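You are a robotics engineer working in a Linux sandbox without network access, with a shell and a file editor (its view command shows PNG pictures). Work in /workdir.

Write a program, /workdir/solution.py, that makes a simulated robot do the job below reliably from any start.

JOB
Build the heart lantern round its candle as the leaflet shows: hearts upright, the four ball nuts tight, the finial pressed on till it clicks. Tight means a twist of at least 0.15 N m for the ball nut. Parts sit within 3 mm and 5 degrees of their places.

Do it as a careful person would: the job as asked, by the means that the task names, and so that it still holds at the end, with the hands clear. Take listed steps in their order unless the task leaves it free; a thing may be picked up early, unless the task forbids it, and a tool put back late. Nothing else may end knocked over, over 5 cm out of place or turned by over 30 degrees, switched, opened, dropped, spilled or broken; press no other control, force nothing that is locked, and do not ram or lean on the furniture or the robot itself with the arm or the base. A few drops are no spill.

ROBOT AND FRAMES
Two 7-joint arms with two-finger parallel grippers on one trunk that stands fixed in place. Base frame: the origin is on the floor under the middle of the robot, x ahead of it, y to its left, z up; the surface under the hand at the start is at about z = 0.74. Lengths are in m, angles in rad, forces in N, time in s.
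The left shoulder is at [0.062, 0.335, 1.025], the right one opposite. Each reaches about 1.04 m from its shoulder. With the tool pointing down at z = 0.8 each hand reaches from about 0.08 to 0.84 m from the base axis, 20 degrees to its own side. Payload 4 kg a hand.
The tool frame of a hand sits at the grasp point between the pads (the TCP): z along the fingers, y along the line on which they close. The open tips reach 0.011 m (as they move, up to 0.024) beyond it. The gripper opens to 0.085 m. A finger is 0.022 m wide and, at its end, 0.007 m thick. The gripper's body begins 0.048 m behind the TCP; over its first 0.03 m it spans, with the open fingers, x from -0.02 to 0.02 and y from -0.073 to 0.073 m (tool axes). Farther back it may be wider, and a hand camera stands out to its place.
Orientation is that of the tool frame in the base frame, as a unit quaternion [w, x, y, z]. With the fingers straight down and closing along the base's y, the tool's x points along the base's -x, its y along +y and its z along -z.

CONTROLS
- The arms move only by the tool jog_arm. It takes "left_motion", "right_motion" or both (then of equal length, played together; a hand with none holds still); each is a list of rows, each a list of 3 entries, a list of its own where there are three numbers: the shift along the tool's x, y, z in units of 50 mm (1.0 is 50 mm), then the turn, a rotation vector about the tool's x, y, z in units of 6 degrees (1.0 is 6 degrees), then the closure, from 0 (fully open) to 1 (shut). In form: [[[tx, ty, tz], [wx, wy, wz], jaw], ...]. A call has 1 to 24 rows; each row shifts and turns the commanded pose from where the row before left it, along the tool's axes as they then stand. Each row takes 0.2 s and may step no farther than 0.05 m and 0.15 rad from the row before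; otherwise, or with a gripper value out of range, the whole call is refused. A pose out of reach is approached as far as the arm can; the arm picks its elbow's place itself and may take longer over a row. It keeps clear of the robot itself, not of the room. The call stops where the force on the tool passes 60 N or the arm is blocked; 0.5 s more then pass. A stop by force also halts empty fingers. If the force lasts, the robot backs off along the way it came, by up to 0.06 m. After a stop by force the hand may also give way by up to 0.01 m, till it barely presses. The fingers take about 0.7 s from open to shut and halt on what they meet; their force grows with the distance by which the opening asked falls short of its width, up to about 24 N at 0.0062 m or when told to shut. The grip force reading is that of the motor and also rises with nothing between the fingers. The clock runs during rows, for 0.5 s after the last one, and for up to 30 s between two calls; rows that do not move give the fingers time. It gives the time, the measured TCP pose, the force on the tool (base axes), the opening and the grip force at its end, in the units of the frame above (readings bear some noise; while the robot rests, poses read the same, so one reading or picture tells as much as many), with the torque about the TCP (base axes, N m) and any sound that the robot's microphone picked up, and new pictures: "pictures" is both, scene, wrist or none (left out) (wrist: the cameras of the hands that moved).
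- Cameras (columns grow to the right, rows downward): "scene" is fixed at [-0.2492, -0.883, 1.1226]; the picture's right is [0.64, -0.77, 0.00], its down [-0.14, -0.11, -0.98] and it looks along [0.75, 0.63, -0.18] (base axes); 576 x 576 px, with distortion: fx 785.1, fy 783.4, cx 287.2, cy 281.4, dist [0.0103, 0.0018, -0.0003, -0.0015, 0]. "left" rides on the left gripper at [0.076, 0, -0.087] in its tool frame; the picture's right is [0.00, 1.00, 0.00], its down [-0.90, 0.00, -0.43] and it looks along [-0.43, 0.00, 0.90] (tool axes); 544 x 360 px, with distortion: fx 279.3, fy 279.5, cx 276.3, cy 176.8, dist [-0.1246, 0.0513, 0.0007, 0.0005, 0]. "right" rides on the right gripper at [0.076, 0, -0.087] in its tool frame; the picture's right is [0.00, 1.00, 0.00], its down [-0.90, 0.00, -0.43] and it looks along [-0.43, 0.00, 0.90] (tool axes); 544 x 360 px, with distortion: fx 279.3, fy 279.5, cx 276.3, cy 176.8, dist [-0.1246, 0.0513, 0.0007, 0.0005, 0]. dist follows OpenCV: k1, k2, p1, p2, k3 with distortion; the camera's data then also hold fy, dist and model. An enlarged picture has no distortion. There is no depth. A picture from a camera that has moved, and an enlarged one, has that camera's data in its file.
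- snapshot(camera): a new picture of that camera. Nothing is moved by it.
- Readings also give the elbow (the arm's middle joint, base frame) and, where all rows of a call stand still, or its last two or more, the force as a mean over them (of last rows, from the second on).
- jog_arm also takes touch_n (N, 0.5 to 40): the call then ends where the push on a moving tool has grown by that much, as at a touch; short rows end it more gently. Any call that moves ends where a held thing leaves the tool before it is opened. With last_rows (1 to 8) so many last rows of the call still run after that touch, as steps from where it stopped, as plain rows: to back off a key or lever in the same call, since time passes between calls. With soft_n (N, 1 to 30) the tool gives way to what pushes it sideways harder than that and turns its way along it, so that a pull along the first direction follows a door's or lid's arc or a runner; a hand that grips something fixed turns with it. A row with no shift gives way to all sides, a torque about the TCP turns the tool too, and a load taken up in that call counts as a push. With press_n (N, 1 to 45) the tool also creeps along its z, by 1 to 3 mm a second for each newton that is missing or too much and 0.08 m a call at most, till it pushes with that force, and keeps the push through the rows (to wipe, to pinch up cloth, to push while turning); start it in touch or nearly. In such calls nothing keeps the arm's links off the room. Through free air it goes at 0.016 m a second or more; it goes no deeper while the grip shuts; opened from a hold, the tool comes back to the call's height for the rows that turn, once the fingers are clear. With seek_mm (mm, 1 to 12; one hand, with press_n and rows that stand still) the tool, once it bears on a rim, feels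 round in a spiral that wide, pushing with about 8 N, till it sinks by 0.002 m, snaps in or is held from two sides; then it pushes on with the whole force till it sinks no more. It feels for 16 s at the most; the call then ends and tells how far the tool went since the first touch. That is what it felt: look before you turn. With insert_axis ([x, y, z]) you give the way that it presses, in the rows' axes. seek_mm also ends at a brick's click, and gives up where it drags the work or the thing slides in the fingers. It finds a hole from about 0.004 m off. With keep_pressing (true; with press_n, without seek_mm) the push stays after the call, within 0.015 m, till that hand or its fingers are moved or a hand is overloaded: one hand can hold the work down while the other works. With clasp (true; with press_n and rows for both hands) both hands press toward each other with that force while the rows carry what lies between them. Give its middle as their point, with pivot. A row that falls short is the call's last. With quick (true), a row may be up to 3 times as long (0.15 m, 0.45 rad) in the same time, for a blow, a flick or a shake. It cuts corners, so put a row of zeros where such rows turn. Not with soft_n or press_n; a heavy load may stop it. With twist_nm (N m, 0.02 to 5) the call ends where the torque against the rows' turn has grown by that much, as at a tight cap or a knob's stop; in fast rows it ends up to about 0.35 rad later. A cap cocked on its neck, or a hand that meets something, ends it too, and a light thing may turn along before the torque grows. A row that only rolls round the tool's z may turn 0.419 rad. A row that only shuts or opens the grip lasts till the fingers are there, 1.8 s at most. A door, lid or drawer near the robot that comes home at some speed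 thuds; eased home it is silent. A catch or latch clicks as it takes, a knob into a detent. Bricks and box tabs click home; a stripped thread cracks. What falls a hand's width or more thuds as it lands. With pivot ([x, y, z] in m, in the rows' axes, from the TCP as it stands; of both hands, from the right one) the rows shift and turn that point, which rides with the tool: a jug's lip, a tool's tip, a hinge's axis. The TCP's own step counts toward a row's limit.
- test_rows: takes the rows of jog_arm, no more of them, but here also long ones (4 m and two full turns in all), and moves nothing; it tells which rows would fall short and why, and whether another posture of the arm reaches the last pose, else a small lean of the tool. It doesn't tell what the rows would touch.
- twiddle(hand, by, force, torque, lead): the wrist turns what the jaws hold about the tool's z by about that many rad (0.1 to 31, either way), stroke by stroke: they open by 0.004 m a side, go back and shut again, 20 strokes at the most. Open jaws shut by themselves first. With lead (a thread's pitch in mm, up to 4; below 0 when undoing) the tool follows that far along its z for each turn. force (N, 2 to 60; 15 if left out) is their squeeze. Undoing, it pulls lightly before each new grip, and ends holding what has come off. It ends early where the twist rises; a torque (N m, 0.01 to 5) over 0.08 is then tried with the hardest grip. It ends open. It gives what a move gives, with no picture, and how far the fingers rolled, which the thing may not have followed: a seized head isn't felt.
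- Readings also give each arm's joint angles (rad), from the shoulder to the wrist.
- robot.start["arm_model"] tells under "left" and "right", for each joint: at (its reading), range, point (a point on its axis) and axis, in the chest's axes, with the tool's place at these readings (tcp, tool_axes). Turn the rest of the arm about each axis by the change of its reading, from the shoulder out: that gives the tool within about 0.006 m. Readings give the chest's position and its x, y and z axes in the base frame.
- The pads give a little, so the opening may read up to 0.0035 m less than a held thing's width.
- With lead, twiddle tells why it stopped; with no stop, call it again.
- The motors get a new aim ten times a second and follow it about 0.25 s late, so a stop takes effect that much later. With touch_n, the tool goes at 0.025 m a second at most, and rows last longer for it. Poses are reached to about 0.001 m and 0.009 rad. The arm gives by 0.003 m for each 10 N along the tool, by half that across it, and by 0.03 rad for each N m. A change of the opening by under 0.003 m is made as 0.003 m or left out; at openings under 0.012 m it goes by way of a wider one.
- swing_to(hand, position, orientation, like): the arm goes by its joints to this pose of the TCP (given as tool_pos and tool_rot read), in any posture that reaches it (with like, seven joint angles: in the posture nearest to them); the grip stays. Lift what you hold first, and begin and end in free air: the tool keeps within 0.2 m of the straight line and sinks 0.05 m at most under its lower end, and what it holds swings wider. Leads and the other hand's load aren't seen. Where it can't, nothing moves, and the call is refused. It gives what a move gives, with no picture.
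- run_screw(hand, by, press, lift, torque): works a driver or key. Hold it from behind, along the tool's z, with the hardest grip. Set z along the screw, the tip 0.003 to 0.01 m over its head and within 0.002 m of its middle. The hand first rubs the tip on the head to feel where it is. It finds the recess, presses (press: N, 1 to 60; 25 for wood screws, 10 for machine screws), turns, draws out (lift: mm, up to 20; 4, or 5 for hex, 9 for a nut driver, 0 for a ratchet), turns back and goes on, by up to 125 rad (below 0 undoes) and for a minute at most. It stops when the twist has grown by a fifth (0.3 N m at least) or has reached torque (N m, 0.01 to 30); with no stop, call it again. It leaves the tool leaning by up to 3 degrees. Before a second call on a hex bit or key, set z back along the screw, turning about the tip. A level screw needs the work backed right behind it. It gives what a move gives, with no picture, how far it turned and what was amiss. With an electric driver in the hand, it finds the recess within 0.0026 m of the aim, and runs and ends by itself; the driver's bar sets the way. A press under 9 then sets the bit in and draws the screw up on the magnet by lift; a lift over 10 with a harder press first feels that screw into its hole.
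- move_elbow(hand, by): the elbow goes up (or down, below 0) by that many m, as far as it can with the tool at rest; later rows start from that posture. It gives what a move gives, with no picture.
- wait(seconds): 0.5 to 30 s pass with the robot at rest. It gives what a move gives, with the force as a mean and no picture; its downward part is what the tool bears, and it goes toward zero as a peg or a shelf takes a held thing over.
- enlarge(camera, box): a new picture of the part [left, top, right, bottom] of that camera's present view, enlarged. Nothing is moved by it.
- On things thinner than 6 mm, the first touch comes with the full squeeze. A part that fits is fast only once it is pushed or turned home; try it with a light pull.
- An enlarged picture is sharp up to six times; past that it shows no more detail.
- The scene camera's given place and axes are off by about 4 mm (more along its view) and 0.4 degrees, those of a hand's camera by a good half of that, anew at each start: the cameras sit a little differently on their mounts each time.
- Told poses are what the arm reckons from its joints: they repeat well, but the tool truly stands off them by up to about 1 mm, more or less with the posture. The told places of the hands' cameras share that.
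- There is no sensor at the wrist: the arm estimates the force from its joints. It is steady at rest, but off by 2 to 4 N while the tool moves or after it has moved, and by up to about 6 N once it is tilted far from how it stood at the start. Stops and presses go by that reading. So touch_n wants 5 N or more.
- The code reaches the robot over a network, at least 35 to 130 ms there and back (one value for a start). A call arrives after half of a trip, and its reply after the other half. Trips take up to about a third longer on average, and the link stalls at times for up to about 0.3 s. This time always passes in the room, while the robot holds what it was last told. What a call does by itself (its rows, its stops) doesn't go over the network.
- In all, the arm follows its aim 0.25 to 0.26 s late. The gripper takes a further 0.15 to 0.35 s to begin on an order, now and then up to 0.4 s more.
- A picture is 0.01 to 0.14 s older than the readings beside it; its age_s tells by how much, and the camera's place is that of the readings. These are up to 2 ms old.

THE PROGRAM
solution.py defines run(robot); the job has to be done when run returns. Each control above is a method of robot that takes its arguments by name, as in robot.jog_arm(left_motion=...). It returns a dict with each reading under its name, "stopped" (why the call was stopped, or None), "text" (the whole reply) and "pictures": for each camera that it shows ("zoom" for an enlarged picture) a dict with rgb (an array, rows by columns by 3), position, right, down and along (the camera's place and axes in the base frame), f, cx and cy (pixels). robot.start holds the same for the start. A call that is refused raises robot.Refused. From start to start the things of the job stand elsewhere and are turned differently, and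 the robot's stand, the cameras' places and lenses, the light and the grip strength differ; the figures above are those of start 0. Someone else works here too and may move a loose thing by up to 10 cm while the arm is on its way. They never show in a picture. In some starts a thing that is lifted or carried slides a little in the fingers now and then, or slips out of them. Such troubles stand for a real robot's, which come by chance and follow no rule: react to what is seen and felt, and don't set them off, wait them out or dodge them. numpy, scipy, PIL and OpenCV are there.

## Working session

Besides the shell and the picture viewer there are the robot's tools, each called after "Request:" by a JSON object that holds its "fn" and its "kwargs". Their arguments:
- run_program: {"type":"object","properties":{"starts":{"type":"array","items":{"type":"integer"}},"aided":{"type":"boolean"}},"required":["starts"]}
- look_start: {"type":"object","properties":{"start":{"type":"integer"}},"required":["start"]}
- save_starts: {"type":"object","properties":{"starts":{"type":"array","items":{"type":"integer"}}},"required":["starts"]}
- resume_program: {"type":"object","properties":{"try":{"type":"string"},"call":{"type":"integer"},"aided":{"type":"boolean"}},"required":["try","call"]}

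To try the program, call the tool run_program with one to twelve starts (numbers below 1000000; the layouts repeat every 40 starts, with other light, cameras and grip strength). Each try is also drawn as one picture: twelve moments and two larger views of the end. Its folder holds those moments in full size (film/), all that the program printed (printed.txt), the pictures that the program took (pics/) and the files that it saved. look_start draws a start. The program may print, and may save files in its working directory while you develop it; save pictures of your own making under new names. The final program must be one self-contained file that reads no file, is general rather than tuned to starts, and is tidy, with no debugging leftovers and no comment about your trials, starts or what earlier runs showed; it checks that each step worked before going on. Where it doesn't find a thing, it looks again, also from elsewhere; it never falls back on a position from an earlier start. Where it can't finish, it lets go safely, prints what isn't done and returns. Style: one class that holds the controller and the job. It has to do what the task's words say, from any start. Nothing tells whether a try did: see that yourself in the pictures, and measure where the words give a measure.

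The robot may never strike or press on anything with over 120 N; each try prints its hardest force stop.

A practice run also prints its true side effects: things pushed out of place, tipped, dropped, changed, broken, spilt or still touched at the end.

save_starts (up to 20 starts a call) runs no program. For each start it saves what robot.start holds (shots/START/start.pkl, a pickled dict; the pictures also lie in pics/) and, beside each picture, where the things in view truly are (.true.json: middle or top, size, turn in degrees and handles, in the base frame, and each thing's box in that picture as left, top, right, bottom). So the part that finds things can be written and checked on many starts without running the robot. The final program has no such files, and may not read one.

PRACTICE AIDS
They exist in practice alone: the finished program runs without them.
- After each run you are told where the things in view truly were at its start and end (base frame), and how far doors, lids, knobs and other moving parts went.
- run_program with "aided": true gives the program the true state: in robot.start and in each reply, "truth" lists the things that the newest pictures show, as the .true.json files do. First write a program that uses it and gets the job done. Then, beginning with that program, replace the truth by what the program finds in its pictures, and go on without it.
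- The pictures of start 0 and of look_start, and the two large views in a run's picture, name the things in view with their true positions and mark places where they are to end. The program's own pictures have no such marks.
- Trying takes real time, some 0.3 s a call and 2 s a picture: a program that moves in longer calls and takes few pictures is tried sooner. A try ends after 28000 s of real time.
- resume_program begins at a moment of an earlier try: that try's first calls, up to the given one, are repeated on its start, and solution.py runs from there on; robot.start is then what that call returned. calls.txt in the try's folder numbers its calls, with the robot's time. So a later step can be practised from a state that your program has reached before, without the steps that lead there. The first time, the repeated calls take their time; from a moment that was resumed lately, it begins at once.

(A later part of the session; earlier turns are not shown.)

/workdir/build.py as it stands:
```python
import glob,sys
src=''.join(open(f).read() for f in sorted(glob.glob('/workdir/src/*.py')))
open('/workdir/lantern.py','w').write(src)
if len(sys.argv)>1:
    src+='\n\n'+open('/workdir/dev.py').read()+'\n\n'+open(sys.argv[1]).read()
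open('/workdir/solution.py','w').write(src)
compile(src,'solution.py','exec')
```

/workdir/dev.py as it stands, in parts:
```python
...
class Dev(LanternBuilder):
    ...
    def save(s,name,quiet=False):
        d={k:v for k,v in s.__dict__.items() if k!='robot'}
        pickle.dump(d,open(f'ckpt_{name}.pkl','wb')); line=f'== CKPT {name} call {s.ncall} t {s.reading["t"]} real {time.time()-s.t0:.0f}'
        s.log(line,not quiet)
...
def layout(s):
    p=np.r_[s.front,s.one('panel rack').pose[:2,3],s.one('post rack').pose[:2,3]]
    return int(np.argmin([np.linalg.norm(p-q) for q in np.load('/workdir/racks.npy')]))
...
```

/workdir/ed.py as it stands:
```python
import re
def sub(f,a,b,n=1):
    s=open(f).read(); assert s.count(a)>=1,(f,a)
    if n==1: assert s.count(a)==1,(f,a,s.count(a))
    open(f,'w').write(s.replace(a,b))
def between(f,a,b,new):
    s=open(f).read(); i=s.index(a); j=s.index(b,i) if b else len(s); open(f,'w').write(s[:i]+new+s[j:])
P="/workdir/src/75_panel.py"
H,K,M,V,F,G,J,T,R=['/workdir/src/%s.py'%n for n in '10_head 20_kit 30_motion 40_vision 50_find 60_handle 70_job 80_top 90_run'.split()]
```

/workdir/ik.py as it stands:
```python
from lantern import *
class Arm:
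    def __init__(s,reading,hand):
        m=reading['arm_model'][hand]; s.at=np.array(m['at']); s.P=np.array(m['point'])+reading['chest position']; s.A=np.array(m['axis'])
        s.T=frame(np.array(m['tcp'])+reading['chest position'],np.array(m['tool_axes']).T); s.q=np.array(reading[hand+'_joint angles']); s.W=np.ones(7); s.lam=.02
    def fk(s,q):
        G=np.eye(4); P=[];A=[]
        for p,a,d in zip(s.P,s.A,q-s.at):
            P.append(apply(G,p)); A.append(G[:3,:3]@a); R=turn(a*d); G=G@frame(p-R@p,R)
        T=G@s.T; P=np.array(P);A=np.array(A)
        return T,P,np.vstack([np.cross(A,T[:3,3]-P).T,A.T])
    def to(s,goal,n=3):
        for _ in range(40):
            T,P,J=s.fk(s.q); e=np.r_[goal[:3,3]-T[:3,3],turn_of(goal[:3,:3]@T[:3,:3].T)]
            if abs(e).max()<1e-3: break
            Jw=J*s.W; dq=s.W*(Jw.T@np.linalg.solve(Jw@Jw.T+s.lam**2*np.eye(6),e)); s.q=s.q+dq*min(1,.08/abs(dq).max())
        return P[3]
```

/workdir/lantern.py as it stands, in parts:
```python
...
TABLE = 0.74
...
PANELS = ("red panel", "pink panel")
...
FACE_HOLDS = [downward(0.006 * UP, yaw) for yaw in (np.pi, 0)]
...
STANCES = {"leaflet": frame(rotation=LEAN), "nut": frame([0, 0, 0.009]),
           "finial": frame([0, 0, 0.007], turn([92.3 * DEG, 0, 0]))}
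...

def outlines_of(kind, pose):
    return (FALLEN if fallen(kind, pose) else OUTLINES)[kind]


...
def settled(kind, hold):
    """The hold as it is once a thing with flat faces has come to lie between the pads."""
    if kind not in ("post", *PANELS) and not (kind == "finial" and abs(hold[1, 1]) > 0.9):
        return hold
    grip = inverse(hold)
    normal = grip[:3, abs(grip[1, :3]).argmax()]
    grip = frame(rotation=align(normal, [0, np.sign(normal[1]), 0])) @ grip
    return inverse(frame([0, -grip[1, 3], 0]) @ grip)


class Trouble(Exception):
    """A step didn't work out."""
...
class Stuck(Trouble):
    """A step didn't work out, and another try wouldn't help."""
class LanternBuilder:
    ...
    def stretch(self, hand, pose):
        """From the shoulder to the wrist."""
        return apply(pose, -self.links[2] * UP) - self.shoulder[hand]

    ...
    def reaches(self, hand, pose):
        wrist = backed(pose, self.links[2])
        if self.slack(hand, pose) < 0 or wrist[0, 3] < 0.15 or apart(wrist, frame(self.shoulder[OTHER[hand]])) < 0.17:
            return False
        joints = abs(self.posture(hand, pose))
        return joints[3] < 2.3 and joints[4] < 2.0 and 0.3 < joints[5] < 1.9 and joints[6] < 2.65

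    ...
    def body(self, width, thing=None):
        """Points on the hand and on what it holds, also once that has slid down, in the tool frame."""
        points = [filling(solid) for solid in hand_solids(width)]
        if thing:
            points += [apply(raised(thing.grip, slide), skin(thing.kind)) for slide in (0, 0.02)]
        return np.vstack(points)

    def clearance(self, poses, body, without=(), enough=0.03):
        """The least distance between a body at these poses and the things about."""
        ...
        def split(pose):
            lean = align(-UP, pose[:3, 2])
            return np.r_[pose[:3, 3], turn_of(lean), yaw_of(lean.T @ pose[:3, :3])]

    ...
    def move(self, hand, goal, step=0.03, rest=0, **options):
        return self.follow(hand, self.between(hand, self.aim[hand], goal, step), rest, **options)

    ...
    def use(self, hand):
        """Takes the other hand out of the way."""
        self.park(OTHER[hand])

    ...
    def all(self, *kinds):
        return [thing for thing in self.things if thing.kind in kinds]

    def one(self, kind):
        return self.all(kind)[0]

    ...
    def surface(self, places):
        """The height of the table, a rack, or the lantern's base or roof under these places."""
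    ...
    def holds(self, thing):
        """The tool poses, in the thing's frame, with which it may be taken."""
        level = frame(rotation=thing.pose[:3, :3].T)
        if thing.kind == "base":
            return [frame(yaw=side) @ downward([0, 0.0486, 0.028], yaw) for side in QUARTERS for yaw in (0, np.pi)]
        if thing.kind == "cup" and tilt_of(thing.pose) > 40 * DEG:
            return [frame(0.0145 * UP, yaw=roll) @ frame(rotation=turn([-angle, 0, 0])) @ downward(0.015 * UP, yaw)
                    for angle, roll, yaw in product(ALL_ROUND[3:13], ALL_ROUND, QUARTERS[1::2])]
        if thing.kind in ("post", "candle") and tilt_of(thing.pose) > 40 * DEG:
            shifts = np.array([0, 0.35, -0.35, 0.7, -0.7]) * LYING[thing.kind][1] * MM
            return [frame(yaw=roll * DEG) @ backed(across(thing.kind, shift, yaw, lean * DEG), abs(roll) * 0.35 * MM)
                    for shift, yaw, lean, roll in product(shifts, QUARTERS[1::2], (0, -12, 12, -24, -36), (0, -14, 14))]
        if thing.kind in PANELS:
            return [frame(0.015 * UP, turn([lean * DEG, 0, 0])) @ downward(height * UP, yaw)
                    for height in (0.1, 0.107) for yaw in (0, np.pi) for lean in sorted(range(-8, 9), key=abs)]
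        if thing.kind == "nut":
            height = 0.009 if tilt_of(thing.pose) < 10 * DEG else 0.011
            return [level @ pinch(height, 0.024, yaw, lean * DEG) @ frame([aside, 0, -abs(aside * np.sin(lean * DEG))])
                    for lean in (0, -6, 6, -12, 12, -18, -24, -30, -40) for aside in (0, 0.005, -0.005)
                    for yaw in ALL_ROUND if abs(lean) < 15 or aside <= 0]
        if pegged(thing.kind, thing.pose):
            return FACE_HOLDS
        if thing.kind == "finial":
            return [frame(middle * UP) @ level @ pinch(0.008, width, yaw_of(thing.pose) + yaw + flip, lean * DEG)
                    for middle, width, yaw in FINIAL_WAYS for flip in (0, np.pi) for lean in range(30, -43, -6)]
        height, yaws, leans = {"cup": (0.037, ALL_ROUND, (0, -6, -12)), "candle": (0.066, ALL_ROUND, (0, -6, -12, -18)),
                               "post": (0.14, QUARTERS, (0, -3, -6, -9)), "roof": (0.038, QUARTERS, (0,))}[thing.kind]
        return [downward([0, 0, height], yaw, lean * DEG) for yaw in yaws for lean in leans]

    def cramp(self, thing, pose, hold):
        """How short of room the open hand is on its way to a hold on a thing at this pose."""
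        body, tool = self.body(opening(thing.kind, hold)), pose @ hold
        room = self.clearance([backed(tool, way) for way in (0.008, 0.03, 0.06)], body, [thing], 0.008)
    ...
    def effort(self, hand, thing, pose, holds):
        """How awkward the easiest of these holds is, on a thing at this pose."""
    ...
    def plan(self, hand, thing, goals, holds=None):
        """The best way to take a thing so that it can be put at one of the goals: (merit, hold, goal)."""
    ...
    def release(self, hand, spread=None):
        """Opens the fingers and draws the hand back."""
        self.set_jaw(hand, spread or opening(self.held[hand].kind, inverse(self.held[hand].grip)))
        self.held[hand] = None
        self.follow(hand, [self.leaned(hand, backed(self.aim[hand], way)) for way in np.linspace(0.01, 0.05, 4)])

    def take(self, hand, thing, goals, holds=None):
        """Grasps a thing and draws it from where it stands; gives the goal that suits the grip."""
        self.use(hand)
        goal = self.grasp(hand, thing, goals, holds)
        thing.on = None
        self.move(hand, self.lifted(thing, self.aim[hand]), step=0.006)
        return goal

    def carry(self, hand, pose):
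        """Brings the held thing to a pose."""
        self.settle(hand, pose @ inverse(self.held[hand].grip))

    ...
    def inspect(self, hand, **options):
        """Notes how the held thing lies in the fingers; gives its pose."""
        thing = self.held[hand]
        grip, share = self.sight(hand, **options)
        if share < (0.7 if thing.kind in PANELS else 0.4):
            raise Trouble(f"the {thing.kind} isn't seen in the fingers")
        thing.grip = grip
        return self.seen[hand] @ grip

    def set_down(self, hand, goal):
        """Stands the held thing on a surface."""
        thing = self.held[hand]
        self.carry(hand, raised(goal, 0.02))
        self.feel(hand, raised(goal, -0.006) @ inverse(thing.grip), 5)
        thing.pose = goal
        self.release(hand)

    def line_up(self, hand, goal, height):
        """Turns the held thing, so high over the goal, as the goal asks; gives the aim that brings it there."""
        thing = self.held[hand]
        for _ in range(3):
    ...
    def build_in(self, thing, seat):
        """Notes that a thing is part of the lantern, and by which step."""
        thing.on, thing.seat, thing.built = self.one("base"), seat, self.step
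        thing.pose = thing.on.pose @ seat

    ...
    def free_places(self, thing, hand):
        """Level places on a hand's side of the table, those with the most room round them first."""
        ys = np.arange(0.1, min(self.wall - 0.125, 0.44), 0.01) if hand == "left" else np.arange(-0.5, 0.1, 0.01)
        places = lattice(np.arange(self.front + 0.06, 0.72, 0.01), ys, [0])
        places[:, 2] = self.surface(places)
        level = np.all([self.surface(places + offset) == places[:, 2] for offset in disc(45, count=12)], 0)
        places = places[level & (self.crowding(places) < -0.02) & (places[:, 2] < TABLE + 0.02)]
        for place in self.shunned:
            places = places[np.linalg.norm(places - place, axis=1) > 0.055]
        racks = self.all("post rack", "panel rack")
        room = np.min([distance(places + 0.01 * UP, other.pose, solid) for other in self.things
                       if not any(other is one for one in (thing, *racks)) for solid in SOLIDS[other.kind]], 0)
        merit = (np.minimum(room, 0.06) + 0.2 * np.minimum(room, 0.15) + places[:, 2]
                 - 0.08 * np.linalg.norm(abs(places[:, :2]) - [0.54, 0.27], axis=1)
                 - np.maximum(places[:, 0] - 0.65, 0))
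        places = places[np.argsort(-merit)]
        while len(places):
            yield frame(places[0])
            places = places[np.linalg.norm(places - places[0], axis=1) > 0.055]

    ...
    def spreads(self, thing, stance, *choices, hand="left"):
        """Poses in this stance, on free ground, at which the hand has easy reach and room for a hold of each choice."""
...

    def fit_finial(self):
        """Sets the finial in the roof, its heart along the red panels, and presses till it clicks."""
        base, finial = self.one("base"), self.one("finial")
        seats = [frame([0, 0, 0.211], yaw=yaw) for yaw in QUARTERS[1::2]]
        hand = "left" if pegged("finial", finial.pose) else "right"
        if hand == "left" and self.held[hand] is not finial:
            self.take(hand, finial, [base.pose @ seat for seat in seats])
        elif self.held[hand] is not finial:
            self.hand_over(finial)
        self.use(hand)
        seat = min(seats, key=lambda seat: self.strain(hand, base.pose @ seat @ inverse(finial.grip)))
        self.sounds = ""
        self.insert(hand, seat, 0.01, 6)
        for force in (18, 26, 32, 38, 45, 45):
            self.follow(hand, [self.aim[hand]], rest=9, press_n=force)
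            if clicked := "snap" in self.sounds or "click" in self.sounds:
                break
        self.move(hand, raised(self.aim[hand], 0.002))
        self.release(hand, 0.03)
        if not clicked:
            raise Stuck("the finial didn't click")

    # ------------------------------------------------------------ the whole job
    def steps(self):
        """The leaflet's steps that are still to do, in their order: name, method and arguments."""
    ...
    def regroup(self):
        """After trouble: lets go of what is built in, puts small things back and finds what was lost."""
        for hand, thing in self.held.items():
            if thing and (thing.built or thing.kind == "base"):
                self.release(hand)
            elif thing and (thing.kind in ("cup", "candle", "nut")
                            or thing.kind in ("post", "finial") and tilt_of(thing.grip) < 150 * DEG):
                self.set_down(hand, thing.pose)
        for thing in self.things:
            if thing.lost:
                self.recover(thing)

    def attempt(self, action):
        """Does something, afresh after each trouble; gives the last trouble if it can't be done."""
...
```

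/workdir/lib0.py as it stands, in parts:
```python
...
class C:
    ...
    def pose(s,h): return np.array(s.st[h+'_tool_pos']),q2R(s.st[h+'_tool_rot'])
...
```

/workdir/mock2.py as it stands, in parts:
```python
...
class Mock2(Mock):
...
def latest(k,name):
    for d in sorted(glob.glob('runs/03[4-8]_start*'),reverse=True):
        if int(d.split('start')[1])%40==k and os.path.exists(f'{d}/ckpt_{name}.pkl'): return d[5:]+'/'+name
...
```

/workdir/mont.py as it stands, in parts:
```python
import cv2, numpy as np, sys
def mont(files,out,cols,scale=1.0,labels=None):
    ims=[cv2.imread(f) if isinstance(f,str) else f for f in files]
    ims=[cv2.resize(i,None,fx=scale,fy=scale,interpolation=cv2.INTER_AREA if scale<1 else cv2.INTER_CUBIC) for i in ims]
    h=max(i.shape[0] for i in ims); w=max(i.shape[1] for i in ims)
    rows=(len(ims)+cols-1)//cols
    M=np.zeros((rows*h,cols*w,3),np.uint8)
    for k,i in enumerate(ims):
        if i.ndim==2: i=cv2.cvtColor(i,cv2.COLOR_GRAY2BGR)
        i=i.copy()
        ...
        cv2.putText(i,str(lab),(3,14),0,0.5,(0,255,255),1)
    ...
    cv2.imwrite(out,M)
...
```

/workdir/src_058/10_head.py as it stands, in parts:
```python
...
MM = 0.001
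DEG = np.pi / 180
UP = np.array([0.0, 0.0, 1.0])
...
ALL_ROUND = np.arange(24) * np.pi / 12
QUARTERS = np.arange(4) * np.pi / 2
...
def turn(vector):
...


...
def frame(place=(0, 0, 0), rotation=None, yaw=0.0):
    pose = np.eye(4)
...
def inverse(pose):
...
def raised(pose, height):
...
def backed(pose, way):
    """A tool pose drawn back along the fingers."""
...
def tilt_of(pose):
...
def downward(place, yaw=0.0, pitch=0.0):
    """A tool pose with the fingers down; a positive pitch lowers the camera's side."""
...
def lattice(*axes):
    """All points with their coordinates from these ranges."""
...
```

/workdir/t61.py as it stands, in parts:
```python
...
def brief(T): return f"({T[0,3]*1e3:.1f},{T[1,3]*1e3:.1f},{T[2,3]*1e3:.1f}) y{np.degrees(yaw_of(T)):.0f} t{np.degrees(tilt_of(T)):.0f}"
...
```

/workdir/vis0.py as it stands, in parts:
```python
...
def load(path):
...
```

```bash
cd /workdir && cat > e1.py <<'E'
from ed import *
sub(K,'''def outlines_of(kind, pose):''','''def by_faces(kind, hold):
    """Whether this is a hold on the finial's two faces."""
    return kind == "finial" and abs(hold[1, 1]) > 0.9


def outlines_of(kind, pose):''')
sub(K,'''and not (kind == "finial" and abs(hold[1, 1]) > 0.9):''','''and not by_faces(kind, hold):''')
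sub(G,'''if share < (0.7 if thing.kind in PANELS else 0.4):''','''if share < (0.7 if thing.kind in PANELS or by_faces(thing.kind, grip) else 0.4):''')
sub(G,'''        height, yaws, leans = {"cup": (0.037, ALL_ROUND, (0, -6, -12)), "candle": (0.066, ALL_ROUND, (0, -6, -12, -18)),
                               "post": (0.14, QUARTERS, (0, -3, -6, -9)), "roof": (0.038, QUARTERS, (0,))}[thing.kind]
        return [downward([0, 0, height], yaw, lean * DEG) for yaw in yaws for lean in leans]
''','''        height, yaws, leans = {"cup": (0.037, ALL_ROUND, (0, -6, -12)), "candle": (0.066, ALL_ROUND, (0, -6, -12, -18)),
                               "post": (0.14, QUARTERS, (0, -3, -6, -9)), "roof": (0.038, QUARTERS, (0,))}[thing.kind]
        holds = [downward(height * UP, yaw, lean * DEG) for yaw in yaws for lean in leans]
        if thing.kind == "candle" and self.effort("left", thing, thing.pose, holds) > 0.1:
            holds += [downward(0.072 * UP, yaw * DEG, lean * DEG) for yaw in range(0, 360, 8) for lean in (-12, -14, -16)]
        return holds
''')
sub(J,'''        ys = np.arange(0.1, min(self.wall - 0.125, 0.44), 0.01) if hand == "left" else np.arange(-0.5, 0.1, 0.01)
        places = lattice(np.arange(self.front + 0.06, 0.72, 0.01), ys, [0])
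''','''        side = (0.1, min(self.wall - 0.125, 0.44)) if hand == "left" or thing.kind == "finial" else (-0.5, 0.1)
        places = lattice(np.arange(self.front + 0.06, 0.72, 0.01), np.arange(*side, 0.01), [0])
        places = places[np.hypot(*(places - self.shoulder[hand])[:, :2].T) < 0.715]
''')
sub(J,'''Level places on a hand's side of the table, those''','''Level places in a hand's reach, those''')
sub(T,'''    def fit_finial(self):''','''    def lay_down(self, hand):
        """Lets the finial, which may have swung round between the pads, tip over on free ground."""
        finial, hold = self.held[hand], FACE_HOLDS[0]
        finial.grip = inverse(hold)
        self.use(hand)
        self.set_down(hand, raised(self.spreads(finial, frame(0.039 * UP), [hold], hand=hand)[0], -0.012))
        finial.lost = True

    def fit_finial(self):''')
sub(T,'''            if clicked := "snap" in self.sounds or "click" in self.sounds:
                break
        self.move(hand, raised(self.aim[hand], 0.002))
        self.release(hand, 0.03)
        if not clicked:
            raise Stuck("the finial didn't click")
''','''            if "snap" in self.sounds or "click" in self.sounds:
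                self.move(hand, raised(self.aim[hand], 0.002))
                return self.release(hand, 0.03)
        finial.on = finial.built = None
        self.move(hand, raised(self.aim[hand], 0.035), step=0.005)
        raise Trouble("the finial didn't click")
''')
sub(R,'''            elif thing and (thing.kind in ("cup", "candle", "nut")
                            or thing.kind in ("post", "finial") and tilt_of(thing.grip) < 150 * DEG):
''','''            elif thing and by_faces(thing.kind, thing.grip):
                self.lay_down(hand)
            elif thing and (thing.kind in ("cup", "candle", "nut", "finial")
                            or thing.kind == "post" and tilt_of(thing.grip) < 150 * DEG):
''')
sub(R,'''                self.release(hand)
            elif thing:
''','''                self.release(hand)
            elif thing and by_faces(thing.kind, thing.grip):
                self.lay_down(hand)
            elif thing:
''')
E
python3 e1.py && python3 build.py; grep -n "def hand_solids" -A22 src/10_head.py; grep -n "def tip_reach" -A16 src/10_head.py
cat > t65.py <<'E'
from mock2 import *
import time
s=Mock2(latest(16,'finding_the_parts')); s.things,s.fixtures=pickle.load(open('t416.pkl','rb')); t=s.one('candle'); p=t.pose
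print([brief(x.pose) for x in s.all('post')],s.wall)
for dx,dy in product((-.006,0,.004,.008,.014),(-.008,0,.008)):
    t.pose=frame([dx,dy,0])@p; t0=time.time(); m,h,g=s.plan('left',t,[frame([.525,.03,.749],yaw=y) for y in ALL_ROUND[::2]]); print(dx,dy,round(m,2),h is not None and brief(t.pose@h),'%.1fs'%(time.time()-t0))
E
python3 t65.py
cat > t66.py <<'E'
from mock2 import *
class M(Mock2):
    def recover(s,t): t.lost=False; t.pose=frame([*t.pose[:2,3],s.surface(t.pose[:3,3])],yaw=1)@STANCES['finial']
for d in sorted(glob.glob('runs/0[345]*/ckpt_tightening_nut_4.pkl'))[-14:]:
    s=M(d.split('/')[1]+'/tightening_nut_4'); t=s.one('finial'); s.held={'left':None,'right':t}; t.grip=inverse(FACE_HOLDS[0]); s.jaw['right']=1; s.want=.014
    try: s.lay_down('right'); print(d[5:17],brief(s.site),brief(t.pose))
    except Trouble as e: print(d,e)
E
python3 t66.py
```

```text
210:def hand_solids(width):
211-    """The fingers, palm, cameras and wrist, in the tool frame."""
212-    pad, tip = width / 2 / MM, tip_reach(width) / MM
213-    knuckle = 64 + 10 * width / OPENING
214-    solids = [block((-21, 21), (-43, 43), (-103, -48)), pillar(39, (-220, -103), True),
215-              block((-56, -32), (-18, 18), (-121, -82)), block((30, 100), (-14, 14), (-125, -86)),
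216-              block((30, 82), (-47, 47), (-173, -148)), pillar(47, (-350, -220), True)]
217-    for side in (-1, 1):
218-        for half, inner, outer, zs in ((11, pad, pad + 7.5, (tip - 38, tip)),
219-                                       (11, pad + 7, pad + 14, (tip - 38, tip - 6)),
220-                                       (20, max(pad - 4, 1), pad + 14, (tip - 68, tip - 38)),
221-                                       (14, pad, min(pad + 36, knuckle), (tip - 62, tip - 38)),
222-                                       (14, 35, knuckle, (-98, tip - 62))):
223-            solids.append(block((-half, half), (side * inner, side * outer), zs))
224-    return solids
225-
226-
227-def pinch(height, width, yaw, pitch):
228-    """The tool pose, from a round thing's middle, that takes it there with the fingertips clear of the ground."""
229-    room, slope = height - 1.5 * MM, abs(np.sin(pitch))
230-    depth = min(room / (slope + np.cos(pitch)), 0.0055)
231-    inset = min((room - depth * np.cos(pitch)) / max(slope, 0.01), 0.011)
232-    return downward([0, 0, 0], yaw, pitch) @ frame([np.sign(pitch) * (inset - 0.011), 0, depth - tip_reach(width)])
205:def tip_reach(width):
206-    """How far the fingertips reach beyond the TCP at this opening."""
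207-    return np.sqrt(0.0575 ** 2 - (width / 2 - 0.0057) ** 2) - 0.033
208-
209-
210-def hand_solids(width):
211-    """The fingers, palm, cameras and wrist, in the tool frame."""
212-    pad, tip = width / 2 / MM, tip_reach(width) / MM
213-    knuckle = 64 + 10 * width / OPENING
214-    solids = [block((-21, 21), (-43, 43), (-103, -48)), pillar(39, (-220, -103), True),
215-              block((-56, -32), (-18, 18), (-121, -82)), block((30, 100), (-14, 14), (-125, -86)),
216-              block((30, 82), (-47, 47), (-173, -148)), pillar(47, (-350, -220), True)]
217-    for side in (-1, 1):
218-        for half, inner, outer, zs in ((11, pad, pad + 7.5, (tip - 38, tip)),
219-                                       (11, pad + 7, pad + 14, (tip - 38, tip - 6)),
220-                                       (20, max(pad - 4, 1), pad + 14, (tip - 68, tip - 38)),
221-                                       (14, pad, min(pad + 36, knuckle), (tip - 62, tip - 38)),
['(744,314,743) y90 t0', '(744,372,743) y90 t0', '(744,430,743) y90 t0', '(744,488,743) y90 t0'] 0.6750000000000005
-0.006 -0.008 -inf False 0.3s
-0.006 0 -0.63 (820,471,812) y20 t12 0.3s
-0.006 0.008 -0.49 (820,479,812) y36 t12 0.3s
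0 -0.008 -0.57 (826,463,812) y20 t12 0.3s
0 0 -0.44 (826,471,812) y28 t12 0.2s
0 0.008 -0.43 (826,479,812) y20 t12 0.2s
0.004 -0.008 -0.43 (830,463,812) y20 t12 0.1s
0.004 0 -0.43 (830,471,806) y15 t12 0.1s
0.004 0.008 -0.51 (830,479,812) y20 t14 0.2s
0.008 -0.008 -0.51 (834,463,812) y20 t14 0.2s
0.008 0 -0.51 (834,471,812) y20 t14 0.2s
0.008 0.008 -0.72 (834,479,806) y30 t18 0.1s
0.014 -0.008 -0.67 (840,463,806) y45 t18 0.1s
0.014 0 -0.65 (840,471,806) y15 t18 0.1s
0.014 0.008 -0.67 (840,479,806) y30 t18 0.1s
runs/038_start213/ckpt_tightening_nut_4.pkl there is no room to put down the finial
runs/038_start215/ckpt_tightening_nut_4.pkl there is no room to put down the finial
038_start217 (500,0,740) y0 t0 (505,220,782) y0 t0
041_start201 (490,-10,740) y0 t0 (491,230,782) y0 t0
runs/041_start202/ckpt_tightening_nut_4.pkl there is no room to put down the finial
041_start204 (490,-10,740) y0 t0 (537,190,782) y0 t0
runs/041_start205/ckpt_tightening_nut_4.pkl there is no room to put down the finial
041_start208 (490,0,740) y0 t0 (459,250,782) y0 t0
   !!reach left (450,56,999) y154 t0 [ 0.62  0.43  0.    1.46 -0.    1.25  2.97] 0.171 ['use', 'park', 'travel', 'follow']
   !!reach left (450,56,1026) y154 t0 [ 0.62  0.41  0.    1.39 -0.    1.32  2.97] 0.156 ['use', 'park', 'travel', 'follow']
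   !!reach left (450,56,1053) y154 t0 [ 0.62  0.4   0.    1.33 -0.    1.4   2.97] 0.141 ['use', 'park', 'travel', 'follow']
   !!reach left (450,56,1080) y154 t0 [ 0.62  0.39  0.    1.25 -0.    1.49  2.97] 0.125 ['use', 'park', 'travel', 'follow']
   !!reach left (450,56,1080) y154 t0 [ 0.62  0.39  0.    1.25 -0.    1.49  2.97] 0.125 ['use', 'park', 'travel', 'follow']
041_start218 (500,0,740) y0 t0 (497,230,767) y0 t0
041_start219 (490,-10,740) y0 t0 (537,190,782) y0 t0
041_start249 (490,-10,740) y0 t0 (451,190,782) y0 t0
041_start251 (523,0,740) y0 t0 (533,190,782) y0 t0
runs/041_start253/ckpt_tightening_nut_4.pkl there is no room to put down the finial
041_start257 (490,0,740) y0 t0 (549,180,782) y0 t0
```

```bash
cd /workdir && grep -n "def downward" -A5 src/10_head.py; cat > e2.py <<'E'
from ed import *
sub(J,'''        places = places[np.hypot(*(places - self.shoulder[hand])[:, :2].T) < 0.715]
''','')
sub(J,'''Level places in a hand's reach, those''','''Level places on the side of the table that suits, those''')
sub(T,'''        finial, hold = self.held[hand], FACE_HOLDS[0]
        finial.grip = inverse(hold)
        self.use(hand)
        self.set_down(hand, raised(self.spreads(finial, frame(0.039 * UP), [hold], hand=hand)[0], -0.012))
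''','''        finial, stance = self.held[hand], frame(0.036 * UP, turn([0, -25 * DEG, 0]))
        finial.grip = inverse(FACE_HOLDS[1])
        self.use(hand)
        self.set_down(hand, raised(self.spreads(finial, stance, FACE_HOLDS[1:], hand=hand)[0], -0.007))
''')
E
python3 e2.py && python3 build.py; python3 t66.py | grep -v '!!reach left'
cat > t67.py <<'E'
from mock2 import *
s=Mock2(latest(16,'finding_the_parts')); s.things,s.fixtures=pickle.load(open('t416.pkl','rb')); t=s.one('candle'); p=t.pose; body=s.body(.057)
for d in ((0,0),(-.006,-.008),(-.012,0)):
  t.pose=frame([*d,0])@p
  for h,off in product((66,72,78,82),(0,.004)):
    out=[]
    for yaw,lean in product(range(0,360,5),range(-8,-31,-2)):
        tool=t.pose@downward(h*MM*UP,yaw*DEG,lean*DEG)@frame([off,0,0])
        if s.reaches('left',tool) and s.reaches('left',raised(tool,.012)): out.append((round(1e3*float(s.clearance([backed(tool,w) for w in (0,.008,.03,.06)],body,[t])),1),yaw,lean))
    print(d,h,off,sorted(out)[::-1][:4])
E
python3 t67.py; tail -5 runs/058_start416/calls.txt; python3 mont.py v/m.png 3 0.7 $(ls runs/058_start416/pics/*.png | tail -6)
```

```text
91:def downward(place, yaw=0.0, pitch=0.0):
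92-    """A tool pose with the fingers down; a positive pitch lowers the camera's side."""
93-    return frame(place, turn(yaw * UP) @ turn([0, np.pi - pitch, 0]))
94-
95-
96-def disc(radius, z=0.0, x=0.0, y=0.0, count=48):
038_start213 (527,0,740) y0 t0 (557,270,784) y0 t25
038_start215 (490,0,740) y0 t0 (537,270,784) y0 t25
038_start217 (500,0,740) y0 t0 (535,270,784) y0 t25
041_start201 (490,-10,740) y0 t0 (541,270,784) y0 t25
041_start202 (490,-10,740) y0 t0 (535,270,784) y0 t25
041_start204 (490,-10,740) y0 t0 (537,270,784) y0 t25
041_start205 (500,0,740) y0 t0 (539,270,784) y0 t25
041_start208 (490,0,740) y0 t0 (539,270,784) y0 t25
041_start218 (500,0,740) y0 t0 (537,330,784) y90 t25
041_start219 (490,-10,740) y0 t0 (537,270,784) y0 t25
041_start249 (490,-10,740) y0 t0 (541,270,784) y0 t25
041_start251 (523,0,740) y0 t0 (543,270,784) y0 t25
041_start253 (529,0,740) y0 t0 (559,270,784) y0 t25
041_start257 (490,0,740) y0 t0 (539,270,784) y0 t25
(0, 0) 66 0 [(6.4, 205, -12), (6.2, 200, -12), (6.1, 210, -12), (5.4, 195, -12)]
(0, 0) 66 0.004 [(8.6, 195, -12), (7.2, 205, -14), (7.0, 200, -14), (6.9, 210, -14)]
(0, 0) 72 0 [(7.7, 205, -12), (7.6, 200, -12), (6.9, 195, -12), (4.3, 205, -14)]
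(0, 0) 72 0.004 [(8.1, 205, -14), (7.9, 200, -14), (7.8, 210, -14), (7.2, 195, -14)]
(0, 0) 78 0 [(8.5, 205, -12), (8.3, 200, -12), (7.5, 195, -12), (5.8, 205, -14)]
(0, 0) 78 0.004 [(9.6, 205, -14), (9.4, 200, -14), (9.2, 210, -14), (8.6, 195, -14)]
(0, 0) 82 0 [(10.2, 200, -12), (9.7, 195, -12), (7.1, 190, -12), (7.0, 205, -14)]
(0, 0) 82 0.004 [(10.8, 205, -14), (10.6, 200, -14), (10.4, 210, -14), (9.9, 195, -14)]
(-0.006, -0.008) 66 0 [(1.9, 200, -10), (1.6, 195, -10), (0.8, 190, -10), (0.0, 185, -10)]
(-0.006, -0.008) 66 0.004 [(2.9, 200, -12), (2.6, 195, -12), (2.4, 205, -12), (1.3, 210, -12)]
(-0.006, -0.008) 72 0 [(1.4, 190, -10), (0.7, 200, -12), (0.4, 220, -12), (0.4, 205, -12)]
(-0.006, -0.008) 72 0.004 [(4.4, 200, -12), (3.9, 205, -12), (3.8, 195, -12), (2.8, 210, -12)]
(-0.006, -0.008) 78 0 [(2.7, 200, -12), (2.6, 215, -12), (2.6, 210, -12), (2.6, 205, -12)]
(-0.006, -0.008) 78 0.004 [(5.6, 200, -12), (5.2, 205, -12), (5.1, 195, -12), (4.4, 210, -12)]
(-0.006, -0.008) 82 0 [(6.6, 185, -12), (6.4, 205, -12), (6.3, 200, -12), (5.9, 210, -12)]
(-0.006, -0.008) 82 0.004 [(8.6, 200, -12), (8.4, 205, -12), (8.3, 195, -12), (7.9, 210, -12)]
(-0.012, 0) 66 0 [(1.4, 190, -12), (1.0, 190, -10), (0.8, 215, -10), (0.5, 190, -14)]
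(-0.012, 0) 66 0.004 [(2.4, 200, -10), (1.8, 195, -10), (1.2, 190, -10), (1.1, 190, -14)]
(-0.012, 0) 72 0 [(1.4, 190, -12), (1.0, 190, -10), (0.6, 190, -16), (0.5, 190, -14)]
(-0.012, 0) 72 0.004 [(2.4, 195, -10), (2.0, 220, -12), (1.9, 215, -12), (1.6, 190, -10)]
(-0.012, 0) 78 0 [(5.5, 190, -10), (5.0, 210, -10), (5.0, 205, -10), (5.0, 200, -10)]
(-0.012, 0) 78 0.004 [(4.0, 220, -12), (4.0, 190, -12), (3.9, 215, -12), (3.6, 210, -12)]
(-0.012, 0) 82 0 [(8.4, 190, -10), (7.7, 205, -10), (6.9, 200, -10), (6.8, 190, -12)]
(-0.012, 0) 82 0.004 [(7.7, 190, -12), (7.6, 215, -12), (7.5, 210, -12), (7.5, 205, -12)]
76 129.7 s jog_arm
77 131.3 s jog_arm
78 132.7 s jog_arm
79 135.8 s jog_arm
80 138.8 s jog_arm
```

View /workdir/v/m.png

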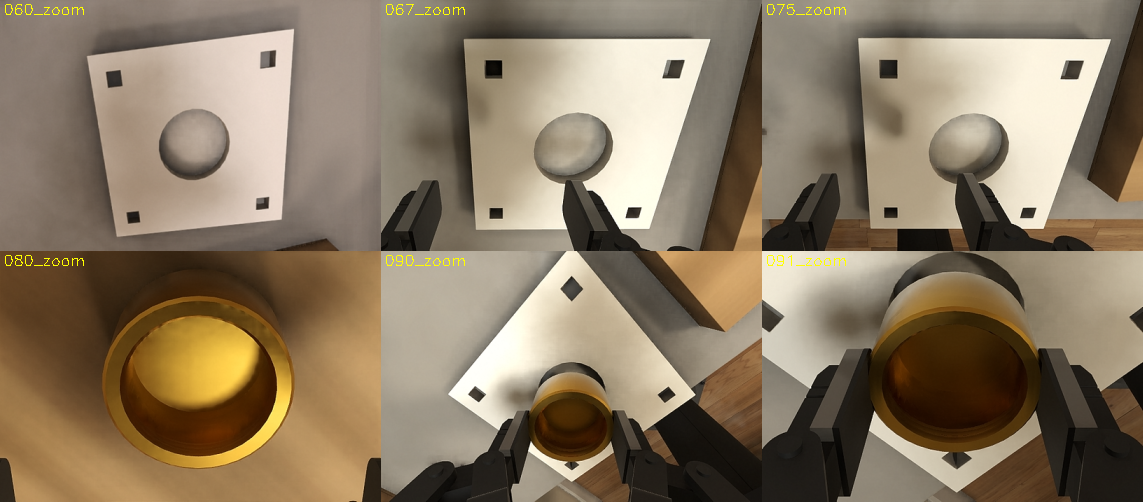

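```bash
cd /workdir && cat > e3.py <<'E'
from ed import *
sub(G,'''holds) > 0.1:
            holds += [downward(0.072 * UP, yaw * DEG, lean * DEG) for yaw in range(0, 360, 8) for lean in (-12, -14, -16)]
''','''holds) > 0.25:
            holds += [downward(0.08 * UP, yaw * DEG, -lean * DEG) @ frame([0.002, 0, 0])
                      for yaw in range(0, 360, 8) for lean in (10, 12, 14, 16)]
''')
E
python3 e3.py && python3 build.py; python3 t65.py
cat > t68.py <<'E'
from mock2 import *
for xy in ((.52,-.22),(.55,-.13),(.62,-.1),(.66,0),(.5,-.3),(.62,-.25),(.47,-.12)):
  for yaw in (0,2):
    s=Mock2('041_start257/tightening_nut_4'); t=s.one('finial'); t.pose=frame([*xy,s.surface(np.array([*xy,0]))],yaw=yaw)@STANCES['finial']; s.done=[x[0] for x in s.steps()][:-1]
    with contextlib.redirect_stdout(io.StringIO()): e=s.attempt(s.advance)
    print(xy,yaw,e,s.calls,flush=True)
E
timeout 300 python3 t68.py
```

```text
['(744,314,743) y90 t0', '(744,372,743) y90 t0', '(744,430,743) y90 t0', '(744,488,743) y90 t0'] 0.6750000000000005
-0.006 -0.008 -0.43 (822,463,820) y4 t12 0.3s
-0.006 0 -0.43 (822,472,820) y20 t12 0.2s
-0.006 0.008 -0.43 (822,480,820) y20 t12 0.2s
0 -0.008 -0.43 (828,463,820) y-4 t12 0.2s
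0 0 -0.43 (828,471,820) y12 t12 0.1s
0 0.008 -0.51 (828,480,820) y20 t14 0.2s
0.004 -0.008 -0.48 (830,463,806) y15 t12 0.1s
0.004 0 -0.43 (830,471,806) y15 t12 0.1s
0.004 0.008 -0.9 (830,479,806) y-30 t18 0.1s
0.008 -0.008 -0.5 (836,463,820) y12 t14 0.2s
0.008 0 -0.5 (836,471,820) y12 t14 0.1s
0.008 0.008 -0.72 (834,479,806) y30 t18 0.1s
0.014 -0.008 -0.67 (840,463,806) y45 t18 0.1s
0.014 0 -0.65 (840,471,806) y15 t18 0.1s
0.014 0.008 -0.67 (840,479,806) y30 t18 0.1s
(0.52, -0.22) 0 None 42
(0.52, -0.22) 2 there is no room or reach to take the finial 3
(0.55, -0.13) 0 None 41
(0.55, -0.13) 2 None 42
(0.62, -0.1) 0 None 29
(0.62, -0.1) 2 None 29
(0.66, 0) 0 None 29
(0.66, 0) 2 None 42
(0.5, -0.3) 0 None 44
(0.5, -0.3) 2 None 42
(0.62, -0.25) 0 None 44
(0.62, -0.25) 2 None 45
(0.47, -0.12) 0 None 41
(0.47, -0.12) 2 None 42
```

```bash
cd /workdir && cat > x_g.py <<'E'
class Deaf(Dev):
    once=True
    def insert(s,hand,seat,depth,force):
        if s.held[hand].kind=='finial' and s.once:
            s.once=False; t=s.held[hand]
            # swing the finial in the fingers by pushing its peg sideways against the knob
            goal=s.one('base').pose@seat; way=1 if layout(s)==16 else -1
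            s.carry(hand,goal@frame([way*.032,0,.001])); s.move(hand,goal@frame([way*.008,0,.001])@inverse(t.grip),step=.004); s.move(hand,raised(s.aim[hand],.04))
        return Dev.insert(s,hand,seat,depth,force)
def run(robot):
    s=Deaf(robot); s.verbose=False; s.maxt=1000
    if not stretch(s,'finding the parts','the base'): return
    roof=s.one('roof'); base=s.one('base')
    if layout(s)==16:
        c=s.one('candle'); s.verbose=True; print(s.attempt(lambda:s.set_down('left',s.take('left',c,[frame([.68,.12,TABLE],yaw=y) for y in ALL_ROUND],[downward(0.08 * UP, yaw * DEG, -lean * DEG) @ frame([0.002, 0, 0]) for yaw in range(0, 360, 8) for lean in (10, 12, 14, 16)])))); s.verbose=False
    def go():
        s.use('right'); goal=s.take('right',roof,[base.pose@frame([0,0,.018])]); s.set_down('right',goal)
    print(s.attempt(go)); s.step='the roof'; base.pose=raised(base.pose,-.13); s.build_in(roof,frame([0,0,.148]))
    print(stretch(s,'the finial','the finial'))
    s.attempt(s.withdraw); s.save('end')
E
python3 build.py x_g.py
```

```text
(no output)
```

Request:
{"fn": "run_program", "kwargs": {"starts": [416,419]}}

```text
start 416: the program ran to its end; ended at 340 s after 184 calls; force stops 0; side effects: none; picture: runs/060_start416/film.png
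truly, at the start (base frame, m): lantern base middle [0.673, 0.062, 0.749], turned -93.0 degrees; corner post middle [0.745, 0.487, 0.821], turned -90.0 degrees; red heart panel middle [0.77, -0.114, 0.807], turned -85.0 degrees; corner post middle [0.745, 0.429, 0.821], turned -90.0 degrees; pink heart panel middle [0.781, -0.241, 0.807], turned -85.0 degrees; corner post middle [0.745, 0.371, 0.821], turned -90.0 degrees; red heart panel middle [0.726, -0.246, 0.807], turned -85.0 degrees; corner post middle [0.745, 0.313, 0.821], turned -90.0 degrees; pink heart panel middle [0.715, -0.118, 0.807], turned -85.0 degrees; gold candle cup middle [0.65, 0.4, 0.769], turned -90.0 degrees; battery pillar candle middle [0.827, 0.471, 0.784], turned 3.0 degrees; lantern roof middle [0.589, -0.194, 0.787], turned -85.0 degrees; ball nut middle [0.471, 0.447, 0.751], turned -5.0 degrees; ball nut middle [0.599, 0.308, 0.766], turned -80.0 degrees; ball nut middle [0.691, 0.286, 0.766], turned 36.0 degrees; ball nut middle [0.751, 0.568, 0.751], turned 136.0 degrees
truly, at the end (base frame, m): lantern base middle [0.525, 0.03, 0.749], turned -90.0 degrees; corner post middle [0.745, 0.487, 0.821], turned -90.0 degrees; red heart panel middle [0.77, -0.114, 0.807], turned -85.0 degrees; corner post middle [0.745, 0.429, 0.821], turned -90.0 degrees; pink heart panel middle [0.781, -0.241, 0.807], turned -85.0 degrees; corner post middle [0.745, 0.371, 0.821], turned -90.0 degrees; red heart panel middle [0.726, -0.246, 0.807], turned -85.0 degrees; corner post middle [0.745, 0.313, 0.821], turned -90.0 degrees; pink heart panel middle [0.715, -0.118, 0.807], turned -85.0 degrees; gold candle cup middle [0.65, 0.4, 0.769], turned -90.0 degrees; battery pillar candle middle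 [0.68, 0.121, 0.784], turned -27.0 degrees; lantern roof middle [0.526, 0.03, 0.775], turned -91.0 degrees; ball nut middle [0.471, 0.447, 0.751], turned -5.0 degrees; ball nut middle [0.599, 0.308, 0.766], turned -79.0 degrees; ball nut middle [0.691, 0.286, 0.766], turned 36.0 degrees; ball nut middle [0.751, 0.568, 0.751], turned 136.0 degrees
  fit1 sight #22 (644.0,316.0,785.0) y0.0 t0.0 d [0. 0. 0.] q0.00
  fit2 sight #22 (644.0,316.0,785.0) y45.0 t0.0 d [0. 0. 0.] q0.00
  fit3 sight #22 (644.0,316.0,785.0) y90.0 t0.0 d [0. 0. 0.] q0.00
  fit4 sight #22 (644.0,316.0,785.0) y135.0 t0.0 d [0. 0. 0.] q0.00
  #62 t108 l  (525.0,77.6,938.6) y-0.2 t0.4 F [-0.6, -0.1, -0.2] Mz -0.08 w56.9 q-0.0,-0.5    
  #63 t112 l  (813.9,470.2,937.6) y12.0 t14.7 F [-2.0, 1.6, -0.7] Mz 0.02 w56.9 q0.1,-0.0    
  #64 t114 l  (814.2,470.5,877.9) y12.1 t14.1 F [-0.6, -0.1, 0.4] Mz 0.18 w56.9 q0.0,-0.0    
  fit11 spot #65 (827.3,470.2,740.0) y0.0 t0.0 d [-0.4 -0.2  0. ] q0.81
  #66 t115 l  (820.1,467.9,855.9) y12.1 t14.0 F [-3.3, 0.3, 0.5] Mz 0.18 w56.9 q0.1,-0.0    
  #67 t117 l  (829.0,470.3,819.4) y12.1 t14.0 F [-1.4, 0.1, 1.3] Mz 0.2 w56.9 q0.1,-0.0  {'touch_n': 8.0}  
  #68 t119 l  (828.8,470.1,819.9) y12.1 t14.0 F [-0.5, 0.5, 1.8] Mz 0.08 w39.6 q0.1,-0.0    
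  #69 t120 l  (829.1,470.3,831.7) y12.1 t14.0 F [-1.2, 0.1, -2.0] Mz -0.09 w39.6 q0.1,-0.0    
  #70 t123 l  (829.7,470.5,1017.9) y12.0 t22.7 F [-1.6, -0.2, 0.0] Mz 0.23 w39.6 q0.1,-0.0    
  #71 t127 l  (681.8,119.9,1019.4) y-17.9 t13.6 F [-1.6, 0.8, -0.1] Mz 0.25 w39.6 q-0.1,-0.0    
  #72 t129 l  (681.7,119.5,839.3) y-17.9 t13.9 F [-1.8, -0.9, 0.4] Mz 0.26 w39.6 q-0.0,-0.0    
  #73 t131 l  (681.6,119.5,828.5) y-17.9 t14.0 F [-0.6, -0.2, 1.3] Mz 0.31 w39.6 q-0.0,-0.0  {'touch_n': 5} STOP 5: touch 
  #74 t132 l  (681.6,119.5,828.5) y-17.9 t13.9 F [-0.4, -0.4, 1.0] Mz 0.31 w57.2 q-0.0,-0.0    
  #75 t134 l  (670.2,123.8,876.9) y-17.9 t13.9 F [-0.1, -0.5, 1.0] Mz 0.11 w57.2 q-0.1,-0.0    
None
None
  #114 t218 r  (542.1,123.2,941.5) y57.8 t15.9 F [0.2, 1.0, 0.9] Mz 0.04 w0.0 q0.2,0.5   STOP 13: the held thing left the tool {'heard': 'thud'}
  TROUBLE #114 the finial slipped from the fingers | carry>settle>travel>follow>check_hold
  fit16 sight #126 (644.3,314.5,785.0) y-0.4 t0.0 d [0. 0. 0.] q0.00
  fit17 sight #126 (644.3,314.5,785.0) y44.6 t0.0 d [0. 0. 0.] q0.00
  fit18 sight #126 (644.3,314.5,785.0) y89.6 t0.0 d [0. 0. 0.] q0.00
  fit19 sight #126 (644.3,314.5,785.0) y134.6 t0.0 d [0. 0. 0.] q0.00
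  RECOVERED finial #115-135 (541.7,124.3,935.1) y57.8 t15.9 -> (574.8,133.1,747.0) y-43.4 t87.7
  #179 t330 r  (526.3,31.1,819.3) y89.7 t1.2 F [-4.8, -4.5, 24.7] Mz 0.08 w13.7 q0.2,1.1  {'press_n': 26}  {'heard': 'snap'}
True
== CKPT end call 184 t 340.0 real 362

start 419: the program ran to its end; ended at 534 s after 292 calls; force stops 0; side effects: none; picture: runs/060_start419/film.png
truly, at the start (base frame, m): lantern base middle [0.598, -0.151, 0.749], turned 107.0 degrees; corner post middle [0.679, 0.327, 0.821], turned -92.0 degrees; red heart panel middle [0.712, -0.342, 0.807], turned -79.0 degrees; corner post middle [0.677, 0.269, 0.821], turned -92.0 degrees; pink heart panel middle [0.736, -0.468, 0.807], turned -79.0 degrees; corner post middle [0.676, 0.211, 0.821], turned -92.0 degrees; red heart panel middle [0.682, -0.478, 0.807], turned -79.0 degrees; corner post middle [0.674, 0.153, 0.821], turned -92.0 degrees; pink heart panel middle [0.658, -0.352, 0.807], turned -79.0 degrees; gold candle cup middle [0.581, 0.243, 0.769], turned -92.0 degrees; battery pillar candle middle [0.511, 0.006, 0.784], turned -160.0 degrees; lantern roof middle [0.54, -0.44, 0.787], turned -79.0 degrees; ball nut middle [0.408, 0.278, 0.751], turned -2.0 degrees; ball nut middle [0.588, 0.002, 0.751], turned -40.0 degrees; ball nut middle [0.435, 0.101, 0.751], turned 134.0 degrees; ball nut middle [0.636, 0.37, 0.751], turned -48.0 degrees
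truly, at the end (base frame, m): lantern base middle [0.49, 0.001, 0.749], turned 90.0 degrees; corner post middle [0.679, 0.327, 0.821], turned -92.0 degrees; red heart panel middle [0.712, -0.342, 0.807], turned -79.0 degrees; corner post middle [0.677, 0.269, 0.821], turned -92.0 degrees; pink heart panel middle [0.736, -0.468, 0.807], turned -79.0 degrees; corner post middle [0.676, 0.211, 0.821], turned -92.0 degrees; red heart panel middle [0.682, -0.478, 0.807], turned -79.0 degrees; corner post middle [0.674, 0.153, 0.821], turned -92.0 degrees; pink heart panel middle [0.658, -0.352, 0.807], turned -79.0 degrees; gold candle cup middle [0.581, 0.243, 0.769], turned -92.0 degrees; battery pillar candle middle [0.498, 0.309, 0.799], turned -130.0 degrees; lantern roof middle [0.489, 0.016, 0.775], turned -90.0 degrees; ball nut middle [0.408, 0.278, 0.751], turned -2.0 degrees; ball nut middle [0.488, 0.189, 0.766], turned -25.0 degrees; ball nut middle [0.539, 0.41, 0.751], turned -136.0 degrees; ball nut middle [0.636, 0.37, 0.751], turned -48.0 degrees
  fit1 sight #22 (573.0,158.1,785.0) y-2.0 t0.0 d [0. 0. 0.] q0.00
  fit2 sight #22 (573.0,158.1,785.0) y43.0 t0.0 d [0. 0. 0.] q0.00
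  fit3 sight #22 (573.0,158.1,785.0) y88.0 t0.0 d [0. 0. 0.] q0.00
  fit4 sight #22 (573.0,158.1,785.0) y133.0 t0.0 d [0. 0. 0.] q0.00
None
  #130 t238 r  (592.8,114.1,918.9) y34.7 t1.1 F [-0.2, -0.8, 0.2] Mz 0.19 w0.0 q0.0,-0.1   STOP 7: the held thing left the tool {'heard': 'thud'}
  TROUBLE #130 the finial slipped from the fingers | carry>settle>travel>follow>check_hold
  fit16 sight #144 (574.5,159.8,785.0) y-1.4 t0.0 d [0. 0. 0.] q0.00
  fit17 sight #144 (574.5,159.8,785.0) y43.6 t0.0 d [0. 0. 0.] q0.00
  fit18 sight #144 (574.5,159.8,785.0) y88.6 t0.0 d [0. 0. 0.] q0.00
  fit19 sight #144 (574.5,159.8,785.0) y133.6 t0.0 d [0. 0. 0.] q0.00
  RECOVERED finial #131-153 (592.7,114.6,902.0) y-54.7 t84.4 -> (690.4,76.8,747.0) y-129.4 t87.7
  TROUBLE #184 the roof isn't where it was | advance>fit_finial>insert>insert>spot
  fit25 confirm #203 (490.0,3.7,758.0) y0.2 t0.0 d [0.4 1.  2. ] q0.44
  RECOVERED roof #191-222 (489.6,0.7,758.0) y0.0 t0.0 -> (490.2,17.0,758.4) y0.1 t0.0
  fit27 sight #231 (574.5,159.8,785.0) y-1.4 t0.0 d [0. 0. 0.] q0.00
  fit28 sight #231 (574.5,159.8,785.0) y43.6 t0.0 d [0. 0. 0.] q0.00
  fit29 sight #231 (574.5,159.8,785.0) y88.6 t0.0 d [0. 0. 0.] q0.00
  fit30 sight #231 (574.5,159.8,785.0) y133.6 t0.0 d [0. 0. 0.] q0.00
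  RECOVERED finial #222-241 (547.0,180.0,784.0) y0.0 t25.0 -> (524.9,158.0,762.0) y-59.6 t87.7
  #286 t522 r  (488.8,16.1,826.9) y89.7 t0.2 F [-0.9, -0.2, 1.9] Mz 0.12 w13.6 q0.0,0.9  {'press_n': 10, 'seek_mm': 4} STOP 3: it sank and bears again, or is held from two sides {'the right tool went since the first touch': [-0.0023, -0.0027, -0.009]}
  #287 t524 r  (488.8,16.5,825.5) y89.7 t0.3 F [-4.3, -2.2, 17.2] Mz 0.06 w13.6 q0.0,0.9  {'press_n': 18}  {'heard': 'snap'}
True
== CKPT end call 292 t 534.3 real 572
```

```bash
cd /workdir && python3 build.py && timeout 250 python3 mock2.py finding_the_parts 3 16; awk 'length>120' solution.py | head; python3 -m pyflakes solution.py 2>&1 | head; cp solution.py final_061.py; rm -rf src_061; cp -r src src_061; tail -5 solution.py; wc -l solution.py
```

```text
3 wall 0.667 ok calls 634 least 0.106 swings 0 [0 0] low z 1.07 [ 0.913  2.254 -0.433  2.001]
16 wall 0.675 ok calls 619 least 0.108 swings 0 [0 0] low z 1.09 [ 0.897  2.284 -0.377  1.875]
python3.13: No module named pyflakes
        self.attempt(self.withdraw)


def run(robot):
    LanternBuilder(robot).build()
2128 solution.py
```

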